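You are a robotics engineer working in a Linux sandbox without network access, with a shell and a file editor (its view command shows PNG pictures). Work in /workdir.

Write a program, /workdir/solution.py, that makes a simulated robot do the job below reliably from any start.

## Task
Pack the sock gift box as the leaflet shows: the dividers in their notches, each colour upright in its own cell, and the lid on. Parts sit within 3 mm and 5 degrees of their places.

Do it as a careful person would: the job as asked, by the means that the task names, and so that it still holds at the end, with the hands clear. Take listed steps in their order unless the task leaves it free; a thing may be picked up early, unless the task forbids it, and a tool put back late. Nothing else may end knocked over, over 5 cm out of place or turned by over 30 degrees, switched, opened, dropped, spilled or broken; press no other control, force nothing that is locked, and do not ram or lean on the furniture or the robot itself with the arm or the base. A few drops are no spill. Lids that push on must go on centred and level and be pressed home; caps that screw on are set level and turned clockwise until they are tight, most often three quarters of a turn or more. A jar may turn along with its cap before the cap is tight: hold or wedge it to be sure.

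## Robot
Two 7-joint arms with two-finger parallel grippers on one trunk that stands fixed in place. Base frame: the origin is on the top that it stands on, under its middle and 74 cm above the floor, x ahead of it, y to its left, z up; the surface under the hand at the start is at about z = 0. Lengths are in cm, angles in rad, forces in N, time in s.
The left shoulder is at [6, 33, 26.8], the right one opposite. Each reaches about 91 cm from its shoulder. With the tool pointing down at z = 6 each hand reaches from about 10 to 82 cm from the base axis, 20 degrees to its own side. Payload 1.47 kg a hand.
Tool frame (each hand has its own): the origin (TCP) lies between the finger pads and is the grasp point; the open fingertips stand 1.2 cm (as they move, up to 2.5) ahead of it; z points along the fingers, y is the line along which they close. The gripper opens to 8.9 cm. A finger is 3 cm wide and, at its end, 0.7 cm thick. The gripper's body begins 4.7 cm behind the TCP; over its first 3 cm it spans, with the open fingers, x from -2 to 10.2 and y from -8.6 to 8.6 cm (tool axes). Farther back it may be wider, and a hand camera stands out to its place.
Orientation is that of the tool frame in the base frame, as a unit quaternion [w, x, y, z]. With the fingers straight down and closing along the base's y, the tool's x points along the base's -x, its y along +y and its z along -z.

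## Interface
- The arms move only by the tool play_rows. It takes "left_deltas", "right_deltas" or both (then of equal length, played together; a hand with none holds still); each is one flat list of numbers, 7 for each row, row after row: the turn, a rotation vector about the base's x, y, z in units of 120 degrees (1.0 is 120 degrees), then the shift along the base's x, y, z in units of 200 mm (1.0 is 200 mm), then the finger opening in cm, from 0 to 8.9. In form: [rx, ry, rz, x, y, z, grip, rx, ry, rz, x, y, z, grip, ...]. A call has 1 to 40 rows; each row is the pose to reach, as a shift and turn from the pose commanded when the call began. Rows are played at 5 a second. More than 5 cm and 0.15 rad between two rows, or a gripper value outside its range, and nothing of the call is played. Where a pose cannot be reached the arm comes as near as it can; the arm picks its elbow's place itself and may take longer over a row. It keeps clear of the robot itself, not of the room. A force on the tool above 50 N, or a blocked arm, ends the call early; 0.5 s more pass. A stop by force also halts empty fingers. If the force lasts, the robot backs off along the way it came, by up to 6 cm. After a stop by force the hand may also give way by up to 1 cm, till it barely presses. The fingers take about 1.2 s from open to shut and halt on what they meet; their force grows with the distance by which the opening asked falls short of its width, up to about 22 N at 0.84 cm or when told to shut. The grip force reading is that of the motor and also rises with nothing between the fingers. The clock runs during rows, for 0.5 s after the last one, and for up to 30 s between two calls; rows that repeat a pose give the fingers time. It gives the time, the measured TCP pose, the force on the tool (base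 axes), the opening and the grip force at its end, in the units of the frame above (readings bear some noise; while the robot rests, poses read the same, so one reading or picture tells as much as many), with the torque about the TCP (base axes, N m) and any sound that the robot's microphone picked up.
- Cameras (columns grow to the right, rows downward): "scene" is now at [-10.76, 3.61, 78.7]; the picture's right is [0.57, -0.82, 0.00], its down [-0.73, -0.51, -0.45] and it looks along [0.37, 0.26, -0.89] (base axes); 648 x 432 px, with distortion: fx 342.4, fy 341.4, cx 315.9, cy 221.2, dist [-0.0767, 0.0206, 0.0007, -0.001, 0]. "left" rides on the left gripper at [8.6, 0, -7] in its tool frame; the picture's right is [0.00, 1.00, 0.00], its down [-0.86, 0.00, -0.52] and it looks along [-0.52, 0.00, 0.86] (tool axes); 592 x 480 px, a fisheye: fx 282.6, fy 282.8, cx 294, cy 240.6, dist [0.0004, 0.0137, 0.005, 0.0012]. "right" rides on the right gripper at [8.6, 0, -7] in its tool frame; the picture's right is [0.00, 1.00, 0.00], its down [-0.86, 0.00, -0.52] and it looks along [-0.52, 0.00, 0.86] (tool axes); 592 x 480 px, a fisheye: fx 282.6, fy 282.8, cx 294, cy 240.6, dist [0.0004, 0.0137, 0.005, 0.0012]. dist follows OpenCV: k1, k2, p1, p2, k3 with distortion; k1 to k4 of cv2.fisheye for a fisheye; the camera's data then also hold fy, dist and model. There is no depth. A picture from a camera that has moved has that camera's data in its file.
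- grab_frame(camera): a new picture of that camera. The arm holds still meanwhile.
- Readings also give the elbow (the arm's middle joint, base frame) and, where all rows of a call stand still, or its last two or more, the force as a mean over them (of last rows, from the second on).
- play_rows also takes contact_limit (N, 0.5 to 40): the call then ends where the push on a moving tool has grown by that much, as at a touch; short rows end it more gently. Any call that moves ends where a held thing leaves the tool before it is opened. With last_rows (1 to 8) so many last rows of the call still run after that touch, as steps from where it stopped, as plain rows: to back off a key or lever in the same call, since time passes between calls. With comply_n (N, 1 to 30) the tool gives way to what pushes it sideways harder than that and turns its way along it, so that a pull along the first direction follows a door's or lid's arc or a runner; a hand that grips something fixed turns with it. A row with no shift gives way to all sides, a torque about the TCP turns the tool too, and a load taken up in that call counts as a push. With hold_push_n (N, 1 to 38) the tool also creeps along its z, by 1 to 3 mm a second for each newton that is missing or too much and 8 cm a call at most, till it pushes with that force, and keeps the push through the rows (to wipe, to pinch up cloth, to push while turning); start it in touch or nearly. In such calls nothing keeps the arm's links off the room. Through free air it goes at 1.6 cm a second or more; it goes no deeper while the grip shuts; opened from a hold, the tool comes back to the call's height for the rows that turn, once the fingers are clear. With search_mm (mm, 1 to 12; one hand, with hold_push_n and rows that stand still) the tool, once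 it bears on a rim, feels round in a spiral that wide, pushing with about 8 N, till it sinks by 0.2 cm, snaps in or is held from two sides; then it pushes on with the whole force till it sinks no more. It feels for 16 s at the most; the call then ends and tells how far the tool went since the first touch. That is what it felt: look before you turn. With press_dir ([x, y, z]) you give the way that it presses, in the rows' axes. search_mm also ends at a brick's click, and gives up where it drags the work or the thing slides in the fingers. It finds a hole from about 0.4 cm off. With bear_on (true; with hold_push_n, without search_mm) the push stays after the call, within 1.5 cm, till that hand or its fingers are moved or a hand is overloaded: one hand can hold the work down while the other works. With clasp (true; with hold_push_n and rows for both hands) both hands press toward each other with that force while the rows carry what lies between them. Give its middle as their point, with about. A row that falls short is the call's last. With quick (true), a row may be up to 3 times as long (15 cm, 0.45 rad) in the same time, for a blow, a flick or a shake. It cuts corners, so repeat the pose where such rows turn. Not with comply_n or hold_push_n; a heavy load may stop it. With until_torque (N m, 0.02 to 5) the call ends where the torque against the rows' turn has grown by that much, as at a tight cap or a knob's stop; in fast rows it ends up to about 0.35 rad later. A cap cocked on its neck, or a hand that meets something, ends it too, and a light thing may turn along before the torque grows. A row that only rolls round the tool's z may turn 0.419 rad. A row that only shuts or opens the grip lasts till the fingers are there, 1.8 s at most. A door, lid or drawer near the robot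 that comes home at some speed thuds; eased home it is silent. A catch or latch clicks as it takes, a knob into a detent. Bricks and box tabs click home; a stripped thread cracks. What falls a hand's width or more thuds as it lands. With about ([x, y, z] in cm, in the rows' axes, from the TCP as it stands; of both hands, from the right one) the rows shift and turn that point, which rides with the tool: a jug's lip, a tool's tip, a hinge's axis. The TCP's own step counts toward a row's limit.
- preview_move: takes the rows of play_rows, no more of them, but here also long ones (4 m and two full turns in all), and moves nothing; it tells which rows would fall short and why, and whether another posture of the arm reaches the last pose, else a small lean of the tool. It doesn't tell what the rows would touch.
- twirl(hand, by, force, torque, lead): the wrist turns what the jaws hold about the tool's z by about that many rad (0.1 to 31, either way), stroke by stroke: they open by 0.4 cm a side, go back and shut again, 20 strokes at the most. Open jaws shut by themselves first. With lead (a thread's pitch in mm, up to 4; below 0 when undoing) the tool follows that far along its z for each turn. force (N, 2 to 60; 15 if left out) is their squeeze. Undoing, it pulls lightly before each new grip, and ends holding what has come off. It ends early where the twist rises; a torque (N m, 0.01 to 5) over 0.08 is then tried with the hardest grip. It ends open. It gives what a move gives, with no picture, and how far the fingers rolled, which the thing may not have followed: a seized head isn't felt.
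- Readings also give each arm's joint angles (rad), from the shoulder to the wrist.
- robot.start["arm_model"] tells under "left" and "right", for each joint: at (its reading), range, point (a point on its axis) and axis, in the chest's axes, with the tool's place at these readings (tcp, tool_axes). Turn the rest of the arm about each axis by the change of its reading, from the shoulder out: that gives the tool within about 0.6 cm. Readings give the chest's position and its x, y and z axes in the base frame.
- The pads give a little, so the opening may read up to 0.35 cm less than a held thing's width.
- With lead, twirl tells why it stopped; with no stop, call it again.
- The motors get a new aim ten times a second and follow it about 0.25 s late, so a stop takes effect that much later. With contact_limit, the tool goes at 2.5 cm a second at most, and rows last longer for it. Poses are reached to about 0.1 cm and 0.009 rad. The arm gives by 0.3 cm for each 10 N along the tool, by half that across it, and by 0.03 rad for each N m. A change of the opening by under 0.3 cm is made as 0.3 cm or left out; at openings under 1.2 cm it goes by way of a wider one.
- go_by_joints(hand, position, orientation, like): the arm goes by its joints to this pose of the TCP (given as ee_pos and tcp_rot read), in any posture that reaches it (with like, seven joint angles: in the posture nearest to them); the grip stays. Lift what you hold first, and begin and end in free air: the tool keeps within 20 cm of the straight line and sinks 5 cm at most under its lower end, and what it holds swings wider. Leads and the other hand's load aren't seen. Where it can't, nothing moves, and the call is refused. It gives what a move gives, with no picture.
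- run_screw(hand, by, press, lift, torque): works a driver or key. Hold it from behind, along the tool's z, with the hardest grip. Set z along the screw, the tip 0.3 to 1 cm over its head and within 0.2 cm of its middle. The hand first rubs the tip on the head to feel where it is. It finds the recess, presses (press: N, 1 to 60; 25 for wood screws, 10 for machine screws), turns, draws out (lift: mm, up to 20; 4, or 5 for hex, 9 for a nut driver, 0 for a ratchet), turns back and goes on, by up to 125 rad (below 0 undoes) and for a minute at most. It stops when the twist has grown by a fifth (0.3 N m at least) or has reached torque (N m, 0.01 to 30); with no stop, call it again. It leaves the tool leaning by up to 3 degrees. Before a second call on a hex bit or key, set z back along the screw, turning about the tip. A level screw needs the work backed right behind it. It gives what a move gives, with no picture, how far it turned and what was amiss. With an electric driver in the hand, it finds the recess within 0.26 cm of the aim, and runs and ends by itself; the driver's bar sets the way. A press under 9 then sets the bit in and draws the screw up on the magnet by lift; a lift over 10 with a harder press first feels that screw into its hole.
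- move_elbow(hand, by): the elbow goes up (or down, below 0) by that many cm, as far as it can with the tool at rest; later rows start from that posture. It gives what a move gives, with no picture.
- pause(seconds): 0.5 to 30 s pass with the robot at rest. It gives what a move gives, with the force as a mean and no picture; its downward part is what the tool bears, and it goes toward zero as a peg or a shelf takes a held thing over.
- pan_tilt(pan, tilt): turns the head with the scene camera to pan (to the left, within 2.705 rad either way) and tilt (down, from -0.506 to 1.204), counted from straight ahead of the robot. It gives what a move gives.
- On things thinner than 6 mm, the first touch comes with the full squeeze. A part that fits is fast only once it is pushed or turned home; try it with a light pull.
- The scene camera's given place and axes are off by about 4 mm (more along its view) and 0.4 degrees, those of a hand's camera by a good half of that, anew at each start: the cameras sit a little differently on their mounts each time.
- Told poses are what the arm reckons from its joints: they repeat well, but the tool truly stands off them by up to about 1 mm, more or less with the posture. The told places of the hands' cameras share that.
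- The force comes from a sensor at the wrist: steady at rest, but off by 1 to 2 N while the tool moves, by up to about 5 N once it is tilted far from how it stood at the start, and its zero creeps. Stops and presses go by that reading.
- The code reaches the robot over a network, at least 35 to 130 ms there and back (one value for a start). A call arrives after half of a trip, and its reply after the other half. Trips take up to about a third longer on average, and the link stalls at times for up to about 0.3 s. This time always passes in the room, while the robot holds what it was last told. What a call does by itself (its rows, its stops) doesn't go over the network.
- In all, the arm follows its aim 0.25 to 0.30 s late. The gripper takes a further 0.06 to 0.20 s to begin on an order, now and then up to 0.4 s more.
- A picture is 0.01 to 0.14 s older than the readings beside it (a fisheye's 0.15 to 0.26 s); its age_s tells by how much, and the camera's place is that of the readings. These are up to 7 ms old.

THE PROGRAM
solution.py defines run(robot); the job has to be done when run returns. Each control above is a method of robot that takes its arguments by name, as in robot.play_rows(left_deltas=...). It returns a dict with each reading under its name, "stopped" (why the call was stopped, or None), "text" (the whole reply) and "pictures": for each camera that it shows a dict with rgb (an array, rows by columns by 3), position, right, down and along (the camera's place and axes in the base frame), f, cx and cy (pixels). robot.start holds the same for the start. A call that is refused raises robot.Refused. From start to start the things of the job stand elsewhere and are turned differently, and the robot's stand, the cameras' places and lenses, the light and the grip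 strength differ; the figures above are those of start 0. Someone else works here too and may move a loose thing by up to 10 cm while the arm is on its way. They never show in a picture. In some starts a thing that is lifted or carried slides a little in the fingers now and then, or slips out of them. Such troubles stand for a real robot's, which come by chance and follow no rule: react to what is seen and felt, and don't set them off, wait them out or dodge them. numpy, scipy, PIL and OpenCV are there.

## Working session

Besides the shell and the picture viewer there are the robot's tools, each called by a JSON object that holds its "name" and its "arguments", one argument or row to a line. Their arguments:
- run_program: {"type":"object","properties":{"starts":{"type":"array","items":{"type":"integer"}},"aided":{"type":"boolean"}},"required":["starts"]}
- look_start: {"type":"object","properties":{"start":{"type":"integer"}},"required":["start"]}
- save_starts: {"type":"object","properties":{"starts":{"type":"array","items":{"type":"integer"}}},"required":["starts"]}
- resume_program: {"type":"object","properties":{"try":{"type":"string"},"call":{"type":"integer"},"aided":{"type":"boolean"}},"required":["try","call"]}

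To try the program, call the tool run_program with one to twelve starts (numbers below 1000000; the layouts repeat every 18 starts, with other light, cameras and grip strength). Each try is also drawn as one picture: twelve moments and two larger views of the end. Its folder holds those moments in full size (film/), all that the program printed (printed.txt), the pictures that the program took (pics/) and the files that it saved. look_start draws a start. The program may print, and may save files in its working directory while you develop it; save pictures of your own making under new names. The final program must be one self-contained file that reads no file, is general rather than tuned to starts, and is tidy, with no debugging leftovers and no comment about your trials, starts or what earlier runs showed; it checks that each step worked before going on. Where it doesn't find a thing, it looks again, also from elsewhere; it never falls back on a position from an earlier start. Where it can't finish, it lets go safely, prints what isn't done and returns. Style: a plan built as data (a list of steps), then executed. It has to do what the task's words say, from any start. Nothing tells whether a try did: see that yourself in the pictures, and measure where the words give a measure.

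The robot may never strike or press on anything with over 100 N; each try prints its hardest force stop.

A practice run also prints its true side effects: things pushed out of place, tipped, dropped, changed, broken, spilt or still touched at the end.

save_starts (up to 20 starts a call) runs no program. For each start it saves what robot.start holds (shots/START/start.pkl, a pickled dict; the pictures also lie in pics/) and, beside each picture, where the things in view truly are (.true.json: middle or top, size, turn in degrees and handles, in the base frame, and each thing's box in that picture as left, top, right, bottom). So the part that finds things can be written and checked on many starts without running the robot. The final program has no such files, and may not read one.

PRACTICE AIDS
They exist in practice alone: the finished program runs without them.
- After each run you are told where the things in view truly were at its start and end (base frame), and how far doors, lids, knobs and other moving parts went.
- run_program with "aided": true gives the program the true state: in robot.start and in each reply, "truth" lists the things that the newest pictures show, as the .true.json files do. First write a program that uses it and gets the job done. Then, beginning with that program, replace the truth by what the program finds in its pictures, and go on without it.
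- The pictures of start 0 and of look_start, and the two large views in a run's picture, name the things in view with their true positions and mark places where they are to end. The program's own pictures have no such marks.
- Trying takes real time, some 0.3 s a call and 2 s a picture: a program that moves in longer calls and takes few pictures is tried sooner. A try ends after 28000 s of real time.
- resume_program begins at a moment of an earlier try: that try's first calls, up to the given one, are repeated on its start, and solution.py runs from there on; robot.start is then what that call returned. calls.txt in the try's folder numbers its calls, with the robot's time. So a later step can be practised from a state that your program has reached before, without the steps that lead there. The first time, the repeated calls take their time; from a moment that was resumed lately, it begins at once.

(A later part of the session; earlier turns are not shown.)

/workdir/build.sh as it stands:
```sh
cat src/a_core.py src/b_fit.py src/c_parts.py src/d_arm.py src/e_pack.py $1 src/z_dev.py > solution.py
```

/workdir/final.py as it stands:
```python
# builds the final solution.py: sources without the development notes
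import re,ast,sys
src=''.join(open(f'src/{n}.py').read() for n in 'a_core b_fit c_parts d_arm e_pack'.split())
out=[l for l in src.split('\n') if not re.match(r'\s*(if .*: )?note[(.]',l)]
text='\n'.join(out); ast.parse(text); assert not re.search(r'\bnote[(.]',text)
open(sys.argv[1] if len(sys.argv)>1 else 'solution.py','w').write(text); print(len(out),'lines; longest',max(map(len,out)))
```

```bash
cd /workdir && sed -n 331,700p src/e_pack.py; cat src/z_dev.py
```

```text
                return best
            for way in [way for way in ways if way.arm is arm]:
                this, failed = (way.turn @ way.grip, best.turn @ best.grip) if takes else (way.grip, best.grip)
                way.cost += 3 * turned_alike(this, failed)
                if np.abs(this - failed).max() < 1e-6:
                    ways.remove(way)
        return None

    def free_spots(self, part):
        """Places on the table with room for a roll, the roomiest and nearest to the box first."""
        places = level_grid(1, 1, (27, 18), (16, 34)).reshape(-1, 3)
        room = clearance(places, self.others(part) + [self.box.solid()])
        merit = np.minimum(room, 6) - 0.05 * np.linalg.norm(places - (self.box.pose @ flat(20, 0))[:3, 3], axis=1)
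        for _ in range(10):
            best = np.where(room > 4, merit, -np.inf).argmax()
            if room[best] > 4:
                yield flat(*places[best, :2])
            room[np.linalg.norm(places - places[best], axis=1) < 5] = 0

    def room_round(self, part, points):
        """How much room a fallen part would have with its core at these points."""
        backdrop = on_map(self.backdrop, points.reshape(-1, 3)).reshape(points.shape[:-1])
        return np.minimum(clearance(points, self.others(part) + self.rack + self.box.walls()), backdrop) - part.shape[2]

    def free_ground(self, part):
        """A fallen divider's pose, shifted to where it has room to drop flat on the table within easy reach."""
        core = place(backed(part.pose, -part.HEIGHT / 2), part.core)
        shifts = level_grid(0, 1, (26, 30), (18, 44)).reshape(-1, 3) - [*core.mean(0)[:2], core[:, 2].min() - 1.2]
        ground = (core + shifts[:, None]) * [1, 1, 0] + Z
        room = np.minimum(self.room_round(part, ground), clearance(ground, [self.box.solid()])).min(1)
        stretch = np.abs(np.linalg.norm(ground.mean(1)[:, :2] - self.left.base, axis=1) - np.mean(self.left.reach))
        return pose(shifts[(np.minimum(room, 6) - 0.15 * stretch).argmax()]) @ part.pose

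    def way_from(self, part, start):
        """A way to the seat. Failing that, what has fallen over is lifted to be stood up."""
        way = None if part.fallen(start) else self.best_way(part, start)
        if way is None and part.passed_on(start):
            way = self.best_way(part, start, raised(start, 8))
            if way is not None:
                way.finish = self.stand_up
        return way

    def way_by(self, part, spots, grips, toll):
        """A way to the first of the spots from which the part can go on, or None. Its cost is that of the whole detour."""
        for spot in spots:
            onward = self.way_from(part, spot)
            relay = onward and self.best_way(part, part.pose, spot, grips)
            if relay:
                relay.cost += onward.cost + toll
                return relay
        return None

    def detours(self, part):
        """A roll is stood on a free spot, or laid there so that the left hand can take it either way round.
        A fallen divider is laid where it has room."""
        if isinstance(part, Roll) and not lies(part.pose):
            yield self.way_by(part, self.free_spots(part), part.relay_grips, 1)
        if isinstance(part, Roll) and part.fallen(part.pose):
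            spots = (part.lying(spot[:2, 3], self.left.polar(spot)[1] + self.left.twist + np.pi / 2) for spot in self.free_spots(part))
            yield self.way_by(part, spots, part.aside_grips, 3)
        if isinstance(part, Divider) and part.passed_on(part.pose):
            yield self.best_way(part, part.pose, self.free_ground(part), [(cost + 2, grip) for cost, grip in part.any_grips(part.pose)])

    def choose(self, part):
        """The way from where the part is, unless that is awkward and a detour is easier."""
        self.make_way()
        way = self.way_from(part, part.pose)
        ways = [way, *self.detours(part)] if way is None or way.cost > 5 else [way]
        if len(ways) > 1: note("  LAY", [way and (round(float(way.cost), 1), way.finish.__name__) for way in ways])
        return min(filter(None, ways), key=lambda way: way.cost, default=None)

    # Moving a part

    def drag_clear(self, part):
        """Slides a fallen part with the shut fingertips away from what leaves the fingers no room round it.
        Tells whether that could be done."""
        middle, solids = backed(part.pose, -part.shape[3] / 2), self.others(part) + self.rack + self.box.walls()
        shifts = level_grid(0, 1, (0, 0), (12, 12)).reshape(-1, 3)
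        swept = place(middle, part.core) + np.linspace(0, 1, 13)[:, None, None, None] * shifts[:, None]
        room = np.minimum(self.room_round(part, swept), 4)
        merit = room[-1].mean(1) - 0.05 * np.linalg.norm(shifts, axis=1) - 9 * (room.min((0, 2)) < min(room[0].min() - 0.1, 0.5))
        shift = pose(shifts[merit.argmax()])
        tips = [tool_down(*middle[:3, 3] + (part.shape[2] + fingertip(0) + 0.3) * Z, yaw_of(middle) + turn) for turn in (0, np.pi)]
        options = [(max(self.cost(arm, raised(T, 2), 0, solids) for T in (tool, shift @ tool)), arm, tool) for arm in self.arms for tool in tips]
        cost, arm, tool = min(options, key=lambda option: option[0])
        note("  DRAG", shift[:2, 3], arm.name, cost)
        if cost == np.inf or np.linalg.norm(shift[:3, 3]) < 1.5:
            return False
        part.lose(middle)
        arm.opening = 0
        arm.travel(raised(tool, CLEAR - tool[2, 3]))
        arm.feel_way(raised(tool, 4))
        arm.move(raised(tool, -1), step=0.25, touch=2)
        arm.wipe(shift @ arm.aim, 3)
        part.lose(arm.aim)
        arm.rise(CLEAR)
        return True

    def pick(self, part, way):
        """Takes the part and lifts it."""
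        arm, stands = way.arm, part.pose
        part.lose(stands)
        arm.opening = self.opening_for(part, stands)
        lookout = raised(backed(stands @ way.grip, 2.5), 3.5)
        self.failed_poses.append(stands @ way.grip)
        arm.travel(raised(lookout, max(0, CLEAR - lookout[2, 3])))
        arm.feel_way(lookout)
        self.failed_poses.pop()
        if not part.fallen(stands) and not part.passed_on(stands):
            self.post_watcher(part)
            seen = part.refine(arm.look(), stands)
            if seen is None or apart(seen, stands)[0] > 3:
                raise Trouble(f"the {part.name} is not where it was")
            stands = min((seen @ turn for turn in part.turns), key=lambda T: apart(T, stands)[1])
        tool, by_edges = stands @ way.grip, isinstance(part, Divider) and lies(stands)
        self.failed_poses.append(tool)
        arm.feel_way(raised(backed(tool, 2.5), 2.5), backed(tool, 2.5))
        arm.move(backed(tool, -0.7 * by_edges), step=0.25 if by_edges else 0.5, touch=2 if by_edges else 5)
        if arm.aim[2, 3] > tool[2, 3] + 0.4:
            raise Trouble(f"the fingers met something on the way to the {part.name}")
        if by_edges:
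            arm.move(raised(arm.aim, 0.1))
        elif way.finish != self.relay:
            seen = part.at_grip(arm.look(), stands)
            if seen is None or apart(seen, stands)[0] > 0.25: note("  at grip", None if seen is None else (inverse(stands) @ seen)[:3, 3])
            if seen is None or apart(seen, stands)[0] > 0.6:
                part.pose = seen if lies(stands) else None
                raise Trouble(f"the {part.name} is not between the fingers as expected")
            stands = seen
        arm.grip(part, part.HEIGHT if by_edges else part.width)
        self.failed_poses.pop()
        held = inverse(arm.aim) @ stands
        self.way = way.begin(arm.aim, pose((0, -(held @ way.grip)[1, 3], 0)) @ held)
        arm.move(raised(arm.aim, 1.5), raised(arm.aim, 7.8), step=1)
        if arm.aim[2, 3] < way.source[2, 3] + 5:
            raise Trouble(f"the {part.name} could not be lifted")

    def hover(self, part, way):
        """Brings the part over its seat, and looks how it sits in the hand and where the box is."""
        arm = way.arm
        for _ in range(4):
            end = self.goal(part, way) @ inverse(way.seen)
            if np.linalg.norm((end - arm.aim)[:2, 3]) > 2:
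                arm.travel(raised(end, part.carry), end[2, 3] + part.carry)
            arrived = arm.move(*arm.over(raised(end, part.approach), end[2, 3] + part.approach), step=0.5, touch=5)
            views = self.views_of_seat(arm, part)
            found = part.in_hand(views, arm.tool @ way.held, arm.tool)
            found = part.in_hand(views, arm.tool @ way.seen, arm.tool) if found is None else found
            if found is None:
                note("  IN HAND: none")
                raise Trouble(f"the {part.name} cannot be made out in the hand")
            note.in_hand(part, arm, found, way.held)
            way.seen = inverse(arm.tool) @ found
            shift, turn = apart(self.goal(part, way) @ inverse(way.seen), end)
            if arrived and shift < 0.5 and turn < 0.03:
                return
        if not arrived:
            raise Trouble(f"the {part.name} met something over its place")

    def lower(self, part, way, nudge):
        """Lowers the part along its entry and pushes it home. Tells whether it got there."""
        arm, poses = way.arm, part.entry(way.grip, way.troubles)
        entry = [self.goal(part, way) @ flat(*nudge) @ T @ inverse(way.seen) for T in poses]
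        end = raised(entry[-1], -poses[-1][2, 3])
        if not arm.move(entry[0], step=0.6, touch=5):
            note("  STOPPED early", arm.tool[2, 3] - end[2, 3])
            return False
        for T in entry[1:]:
            if not any(arm.move(T, step=0.18, touch=push) for push in part.pushes):
                note("  STOPPED in entry", arm.tool[:3, 3] - T[:3, 3], arm.tool[2, 3] - end[2, 3])
                return False
        for push in part.pushes:
            arm.move(raised(end, -0.6), step=0.18, touch=push)
            if arm.tool[2, 3] - end[2, 3] > 0.2: note("  STOPPED %.2f" % (arm.tool[2, 3] - end[2, 3]), nudge, push)
        return arm.tool[2, 3] - end[2, 3] < 0.3

    def draw_box_clear(self, part, arm):
        """Slides the box by a seated divider, if it stands so near an arm's base that hands and lid have little room."""
        shifts = level_grid(0, 0.5, (0, 0), (2.5, 2.5)).reshape(-1, 3)
        outline = place(self.box.pose, lattice(np.linspace(-12.25, 12.25, 11), (-6.45, -3, 0, 3, 6.45), [1])) + shifts[:, None]
        merit = (np.minimum(clearance(outline, self.fixtures).min(1), 4.5) - 0.6 * np.linalg.norm(shifts, axis=1) +
                 3 * np.minimum(clearance(outline, self.standing(part)).min(1), 2))
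        shift = pose(shifts[merit.argmax()])
        if shift[:3, 3].any():
            note("  DRAW", shift[:2, 3])
            before = arm.aim
            arm.move(shift @ before, step=0.2, touch=10)
            self.box.pose = flat(*(arm.aim - before)[:2, 3]) @ self.box.pose

    def put_in(self, part, way):
        """If it stops short, it may just have slid in the fingers, so the second try only looks again; later ones are nudged."""
        for nudge in [(0, 0), (0, 0), *part.nudges]:
            self.hover(part, way)
            if self.lower(part, way, nudge):
                if isinstance(part, Divider):
                    self.draw_box_clear(part, way.arm)
                part.lose(self.goal(part, way))
                way.arm.let_go(part.release)
                way.arm.rise(way.arm.aim[2, 3] + 7)
                return
            way.troubles += 1
        self.failed_poses.append(self.goal(part, way) @ way.grip)
        raise Trouble(f"the {part.name} does not go in")

    @staticmethod
    def set_down(arm, tool):
        """Lowers what the hand holds at that pose of the tool until it bears, and lets it go."""
        arm.travel(raised(tool, 7.8), tool[2, 3] + 7.8)
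        if arm.move(raised(tool, 2.5), step=0.6, touch=4):
            arm.move(raised(tool, -1), step=0.2, touch=4)
        arm.let_go(arm.width + 1.5)
        arm.rise(arm.aim[2, 3] + 9)

    def relay(self, part, way):
        self.set_down(way.arm, self.goal(part, way) @ inverse(way.held))
        part.pose = way.spot
        if isinstance(part, Divider) or part.fallen(way.spot):
            part.lose(way.spot)

    @staticmethod
    def pass_on(part, giver, taker, tool):
        """The taker comes along its fingers to that pose and takes the part over."""
        taker.opening = min(part.width + 3.2, WIDE)
        taker.travel(backed(tool, 6), tool[2, 3])
        taker.feel_way(tool)
        taker.grip(part, part.width)
        giver.let_go(giver.width + 2)
        giver.move(backed(giver.aim, 6), step=1)

    def pass_to_right(self, part, held):
        """The right hand takes the end of a part that the left holds lying, and rolls back until its camera is on top."""
        rolled = lambda angle: EXCHANGE["right"] @ pose(turn=(0, 0, angle))
        options = [(angle, rolled(angle) @ inverse(held @ turn @ part.end_grip)) for angle in np.linspace(-2, 2, 41) for turn in part.turns]
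        angle, tool = min(options, key=lambda option: apart(option[1], EXCHANGE["left"])[1] + abs(option[0]) / 10)
        self.left.travel(tool, tool[2, 3])
        self.pass_on(part, self.left, self.right, rolled(angle))
        self.right.move(*(rolled(angle * share) for share in np.linspace(1, 0, 7)))

    def stand_up(self, part, way):
        """Passes a part that the left hand took lying to the right one, which carries a roll on upright and hands a divider back."""
        taker = self.right if isinstance(part, Roll) else self.left
        self.make_way()
        self.right.take_posture(raised(backed(EXCHANGE["right"], 6), 9), [2.4, 1.1, -1.6, 2.7, -0.2, -1.4, 1.2])
        self.pass_to_right(part, way.held)
        start = self.right.aim @ inverse(part.end_grip)
        spots = self.free_spots(part) if isinstance(part, Roll) else [None]
        grips = [(cost, grip) for cost, grip in part.grips if grip[2, 2] < -0.99]
        ways = [way for spot in spots for way in self.ways(part, taker, grips, start, spot)
                if apart(start @ way.grip, EXCHANGE[taker.name])[1] < 0.14 and way.grip[0, 3] >= 0]
        if not ways:
            raise Trouble(f"no arm can carry the {part.name} on")
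        onward = min(ways, key=lambda way: way.cost)
        if taker is self.left:
            self.pass_on(part, self.right, self.left, start @ onward.grip)
        self.way = onward.begin(way.source if onward.spot is None else self.goal(part, onward) @ onward.grip, inverse(onward.grip))
        self.make_way(taker)

    # The steps

    def pack(self, part):
        """Moves the part until it is seen to sit in its seat."""
        for tries in range(8):
            if not any(arm.holding for arm in self.arms):
                if self.sits(part):
                    return self.box.contents.append(part)
                self.locate(part)
                self.prefer_standing(part)
                way = self.choose(part)
                cramped = way is not None and way.cost > 2.5 and lies(part.pose) and tries < 2
                if (cramped or way is None and part.passed_on(part.pose)) and self.drag_clear(part):
                    continue
                if way is None:
                    part.lose(part.pose)
                    raise Trouble(f"no arm reaches the {part.name} and its place")
                self.pick(part, way)
            self.way.finish(part, self.way)
        raise Trouble(f"the {part.name} does not sit right")

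    def recheck(self):
        """Looks once more at all rolls before the lid goes on, and packs again what has been disturbed."""
        view = self.face(place(self.box.pose, 2 * Y), yaw_of(self.box.pose) + np.pi / 2, 15)
        if view is None:
            raise Trouble("no hand gets a view of the box")
        self.see_box(view)
        for part in [part for part in self.box.contents if isinstance(part, Roll)]:
            seat = self.box.pose @ part.seat
            found = part.refine(view, seat)
            note.check(part, seat, found)
            if found is None or apart(found, seat)[0] > 0.25:
                note("RECHECK", part.name)
                self.box.contents.remove(part)
                part.lose(seat)
        for part in self.loose():
            if isinstance(part, Roll):
                self.pack(part)

    def back_off(self, for_good=False):
        """Takes the arms to their rest. A part is kept in hand through one trouble; else it is put back."""
        self.robot.pause(seconds=1.5)
        for arm in self.arms:
            arm.move(arm.aim)
            if arm.opening == 0 and arm.width > 0.15:
                part, carrier = arm.holding, self.way is not None and arm is self.way.arm
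                if carrier:
                    self.way.troubles += 1
                if for_good or not part or not carrier or self.way.troubles > 1:
                    self.set_down(arm, self.way.source if carrier else raised(arm.aim, -8))
                    if part:
                        part.lose(arm.aim)
            arm.rise(19)
        self.make_way()

    def attempt(self, action, *arguments):
        """Does one step, several times if need be. Gives None, or what kept it from being done."""
        reason = None
        for _ in range(6):
            try:
                if reason:
                    self.back_off()
                action(*arguments)
                return None
            except (Trouble, self.robot.Refused) as trouble:
                note("TROUBLE", trouble)
                reason = str(trouble)
        return reason


def run(robot):
    dividers = [Divider("long divider", flat(0, 0, FLOOR), 23.5)]
    dividers += [Divider("short divider", flat(x * PITCH, 0, FLOOR, np.pi / 2), 11.9) for x in (1, 0, -1)]
    rolls = [Roll(colour, flat((k % 4 - 1.5) * PITCH, (0.5 - k // 4) * PITCH, FLOOR)) for k, colour in enumerate(COLOURS)]
    lid = Lid("lid", flat(0, 0, SHOULDER))
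    packer = Packer(robot, dividers + rolls + [lid])
    note.packer = packer
    plan = [("bring the arms into their working postures", packer.get_ready),
            ("find the box", packer.find_box),
            ("calibrate the right hand's camera", packer.calibrate, packer.right),
            ("calibrate the left hand's camera", packer.calibrate, packer.left),
            ("calibrate the scene camera", packer.calibrate_head),
            ("map what stands beyond the work", packer.map_backdrop),
            *((f"set a {part.name} into its notches", packer.pack, part) for part in dividers),
            *((f"stand the {part.name} in its cell", packer.pack, part) for part in rolls),
            ("check all rolls once more", packer.recheck),
            ("put the lid on", packer.pack, lid),
            ("take the hands clear", packer.make_way)]
    for number, (_, action, *arguments) in enumerate(plan):
        reason = packer.attempt(action, *arguments)
        if reason:
            note("FAILED", plan[number][0])
            packer.attempt(packer.back_off, True)
            print(f"Stopped: {reason}. Not done: {'; '.join(step[0] for step in plan[number:])}.")
            return
    print("The box is packed and closed.")


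# ---- development only
import pickle as _pickle, time as _time
class _Note:
    r = None; lines = []; seeks = []; hook = None; limit = 900
    def __call__(s, *a):
        if s.r is not None: s.lines.append(' '.join([str(len(s.r._log) - 1)] + [str(x).replace('array', '').replace('np.float64', '') for x in a]))
    def eyes(s, p): _pickle.dump({c: (e.mount, e.table) for c, e in dict(left=p.left.eye, right=p.right.eye, scene=p.eye).items()}, open('eyes.pkl', 'wb'))
    def backdrop(s, p): cv2.imwrite('backdrop.png', np.uint8(np.clip(p.backdrop * 20 + 128, 0, 255))[::-1, ::-1])
    def preview(s, arm, a, b): s('  preview fails', arm.name, arm.polar(a), arm.polar(b), s.r._log[-1][2]['text'][22:150])
    def truth(s, part, P):
        c = place(P, [0, 0, dict(Divider=1.9, Roll=3.1, Lid=3.2)[type(part).__name__]])
        L = [t for l in s.r._log[-3:] if isinstance(l[2], dict) for t in l[2].get('truth', []) if part.name.replace(' roll', '') in t['name']]
        if not L: return ''
        t = min(L[::-1], key=lambda t: np.linalg.norm(c - t['centre']))
        return f"err {c - t['centre']} tilt {t['tilt']} vs {np.degrees(tilt_of(P)):.1f}"
    def in_hand(s, part, arm, P, G):
        D = inverse(arm.tool) @ P @ inverse(G); a = np.degrees(turn_of(D)[1])
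        s('  SLID' if abs(a) > 1.5 or abs(D[2, 3]) > .25 else '  in hand', D[:3, 3], '%.1f' % a, s.truth(part, P))
    def check(s, part, seat, P):
        s('  check', None if P is None else ((inverse(seat) @ P)[:3, 3], s.truth(part, P)))
    def seek(s, p, part, views, site):
        T = [(t['centre'], t['yaw'], t['tilt']) for t in s.r.truth if part.name.replace(' roll', '') in t['name'] and np.linalg.norm(np.subtract(t['centre'], site)[:2]) < 25 and t['centre'][2] != 2.3]
        P = part.pose
        s('  SEEK', part.name, site, None if P is None else (place(P, [0, 0, dict(Divider=1.9, Roll=3.1, Lid=3.2)[type(part).__name__]]), round(np.degrees(tilt_of(P)))), 'truth', T)
        s.seeks.append(dict(n=len(views), i=len(s.r._log) - 1, name=part.name, site=site, others=p.others(part), box=p.box.pose)); _pickle.dump(s.seeks, open('seeks.pkl', 'wb'))
note = _Note()
class _Logged:
    def __init__(s, robot):
        s._r, s.start, s.Refused, s._log = robot, robot.start, robot.Refused, []
        s.truth = {}
        if 'arm_model' not in s.start:
            s.start = dict(robot.pause(seconds=0.5), arm_model={h: dict(point=[[6, y, -26.8]]) for h, y in (('left', 33), ('right', -33))})
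        s._note('start', {}, s.start)
    def _note(s, name, kw, rep):
        s._log.append((name, kw, {k: ({c: {a: b for a, b in p.items() if a != 'rgb'} for c, p in v.items()} if k == 'pictures' else v) for k, v in rep.items()}))
        if rep.get('truth'): s.truth = rep['truth']
    def __getattr__(s, name):
        def call(**kw):
            if len(s._log) > note.limit: raise SystemError('too many calls')
            try:
                rep = (note.hook and note.hook(s._r, name, kw)) or getattr(s._r, name)(**kw)
            except s.Refused as e:
                s._log.append((name, kw, str(e))); raise
            s._note(name, kw, rep)
            return rep
        return call
_run = run
def run(robot):
    np.set_printoptions(precision=2, suppress=True, linewidth=200)
    note.r = r = _Logged(robot); note.lines = []; note.seeks = []
    try:
        _run(r)
    finally:
        _pickle.dump(r._log, open('log.pkl', 'wb')); open('notes.txt', 'w').write('\n'.join(note.lines) + '\n')
        print('cpu %.0f' % _time.process_time())
```

```bash
cd /workdir && cat dev/n2.sh dev/n.sh; for s in 76 82 86; do echo "== $s"; grep -n -E "SLIP|SEEK|TROUBLE|FAILED|spiral" runs/039_start$s/notes.txt | tail -22 | cut -c1-220; done
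```

```text
# compact story of a run from call number $2 on, $3 lines
grep -E "STOP|TROUBLE|FAILED|SEEK|DROP |DRAG|at grip|LAY| cost " runs/$1/notes.txt | awk -v a=$2 '$1>=a' | sed 's/ roll//; s/truth/T/; s/  */ /g; s/SEEK [a-z]* \[[^]]*\]/SEEK/; s/[][(),]//g' | uniq -f1 | head -${3:-40} | cut -c1-110
# notable lines of a run's notes
for d in runs/$1*; do echo "== $d"; grep -E "STOP|TROUBLE|MOVED|FAILED|none|None|SEEK|seek|RECHECK|DROP |DRAG|at grip|relay$3" $d/notes.txt | sed 's/divider//; s/truth/T/; s/  */ /g' | cut -c1-${2:-150}; done
== 76
357:480     spiral 0.28 white [-0.21 -0.19  0.73]
358:480     spiral 0.29 white [-0.21 -0.18  0.65]
359:480     spiral 0.29 white [-0.22 -0.19  0.72]
360:480     spiral 0.27 white [-0.21 -0.19  0.76]
361:480     spiral 0.3 white [-0.21 -0.19  0.72]
362:480     spiral 0.28 white [-0.22 -0.19  0.84]
363:480     spiral 0.25 red [ 0.72 -0.12 -0.88]
364:480     spiral 0.24 white [-0.09 -0.04 -0.26]
365:480     spiral 0.29 red [ 0.83 -0.11 -1.01]
366:480     spiral 0.27 white [-0.07 -0.1  -0.3 ]
367:480     spiral 0.25 orange [ 0.22  0.09 -1.01]
368:480     spiral 0.23 white [-0.05 -0.04 -0.46]
369:480     spiral 0.25 pink [ 0.14 -0.09 -0.62]
370:480     spiral 0.23 yellow [ 0.08  0.49 -0.56]
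371:480     spiral 0.25 red [ 0.86 -0.1  -1.07]
372:480     spiral 0.25 red [ 0.76 -0.13 -0.84]
373:480     spiral 0.26 orange [ 0.14  0.49 -1.03]
374:480     spiral 0.22 white [-0.09 -0.12 -0.77]
376:480   SEEK white roll [21.59 22.36  0.38] (([21.64, 22.44,  3.48]), 2) truth [([21.6, 22.4, 3.5], -93.0, 180)]
378:487     spiral 0.29 white [-0.22 -0.19  0.75]
379:487 TROUBLE the white roll is not where it was
380:487 FAILED stand the white roll in its cell
== 82
506:650     spiral 0.21 white [-0.04 -0.02 -0.34]
507:650     spiral 0.0 white [0. 0. 0.]
508:650     spiral 0.22 white [-0.07 -0.03 -0.17]
509:650     spiral 0.25 white [-0.03 -0.02 -0.19]
510:650     spiral 0.26 white [-0.01 -0.04 -0.12]
511:650     spiral 0.24 white [-0.03 -0.03 -0.08]
512:650     spiral 0.22 red [ 0.83 -0.01 -1.  ]
513:650     spiral 0.23 red [ 0.8  -0.06 -0.91]
514:650     spiral 0.22 white [-0.06 -0.02 -0.48]
515:650     spiral 0.23 orange [ 0.19  0.   -0.61]
516:650     spiral 0.26 pink [ 0.1  -0.05 -0.47]
517:650     spiral 0.26 white [-0.01 -0.03 -0.11]
518:650     spiral 0.22 red [ 0.83 -0.04 -0.97]
519:650     spiral 0.29 red [ 0.85 -0.07 -0.92]
520:650     spiral 0.23 red [ 0.88 -0.04 -1.05]
521:650     spiral 0.26 white [ 0.01 -0.02 -0.3 ]
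522:650     spiral 0.26 red [ 0.4  -0.07 -0.51]
523:650     spiral 0.24 red [ 0.76 -0.1  -0.5 ]
525:650   SEEK white roll [17.25  2.15  0.03] (([17.21,  2.14,  3.13]), 1) truth [([17.2, 2.2, 3.1], -54.0, 180)]
527:656     spiral 0.34 white [-0.19 -0.17 -0.06]
528:656 TROUBLE the white roll is not where it was
529:656 FAILED stand the white roll in its cell
== 86
349:522     spiral 0.24 white [-0.07 -0.04  0.19]
350:522     spiral 0.22 orange [ 0.36  0.45 -0.89]
351:522     spiral 0.23 white [-0.09 -0.08 -0.86]
352:522     spiral 0.23 white [-0.06 -0.04  0.17]
353:522     spiral 0.27 white [-0.04 -0.05  0.16]
354:522     spiral 0.15 white [0. 0. 0.]
355:522     spiral 0.26 white [-0.07 -0.04  0.14]
356:522     spiral 0.25 red [ 0.82 -0.05 -0.63]
357:522     spiral 0.23 white [-0.06 -0.03 -1.81]
358:522     spiral 0.25 white [-0.04 -0.02 -0.04]
359:522     spiral 0.23 white [-0.03 -0.05 -0.08]
360:522     spiral 0.24 red [ 0.67 -0.09 -0.38]
361:522     spiral 0.23 orange [ 0.24 -0.02 -0.68]
362:522     spiral 0.25 red [ 0.79 -0.05 -0.57]
363:522     spiral 0.21 pink [ 0.11 -0.08 -0.69]
364:522     spiral 0.25 orange [ 0.06 -0.01 -0.54]
365:522     spiral 0.27 red [ 0.78 -0.07 -0.61]
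366:522     spiral 0.28 red [ 0.72 -0.11 -0.46]
368:522   SEEK white roll [27.18 11.01  0.11] (([27.16, 10.92,  3.21]), 2) truth [([27.2, 11.0, 3.1], -50.0, 180)]
370:529     spiral 0.35 white [-0.16 -0.13  0.45]
371:529 TROUBLE the white roll is not where it was
372:529 FAILED stand the white roll in its cell
```

```bash
cd /workdir && ls runs/039_start82 | head -20; cat dev/mk.sh; cat dev/mkd.sh; ls dev
```

```text
backdrop.png
calls.txt
eyes.pkl
film
film.png
log.pkl
notes.txt
pics
printed.txt
seeks.pkl
solution.py
# build with emulated drops: sh dev/mk.sh "{4:(1,.5)}"
sh build.sh; cat dev/drop.py >> solution.py; echo "note.hook = _Dropper($1); note.limit = ${2:-1500}" >> solution.py
sh dev/mk.sh "$1" $2
cat >> solution.py <<'F'
_pack = Packer.pack
def _only_dividers(s, part):
    if isinstance(part, Divider): return _pack(s, part)
Packer.pack = _only_dividers; Packer.recheck = lambda s: None
F
python -c "import ast;ast.parse(open('solution.py').read())"
bad.py
band.py
bd.py
bodygap.py
calls.py
chk.py
drop.py
end.py
exp1.py
exp2.py
exp3.py
geo.py
kin.py
lib.py
lib0.py
m.py
mk.sh
mkd.sh
mm.py
mont.py
moves.py
n.sh
n2.sh
nom.py
off.py
q.py
rcache.py
reach.py
reachtest.py
rfalse.py
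rs.sh
rseek.py
slips.py
sub.py
t1.py
t2.py
t_find.py
tband.py
tbox.py
tcal.py
tcol.py
tfind.py
tlid.py
tlid2.py
tpaper.py
tr.py
tseek.py
tside.py
vfield.py
vseek.py
```

```bash
cd /workdir && cp -r src src_v10 && python final.py && cp solution.py final_v2.py && python -m pyflakes solution.py 2>&1 | head
```

```text
1745 lines; longest 156
python3.13: No module named pyflakes
```

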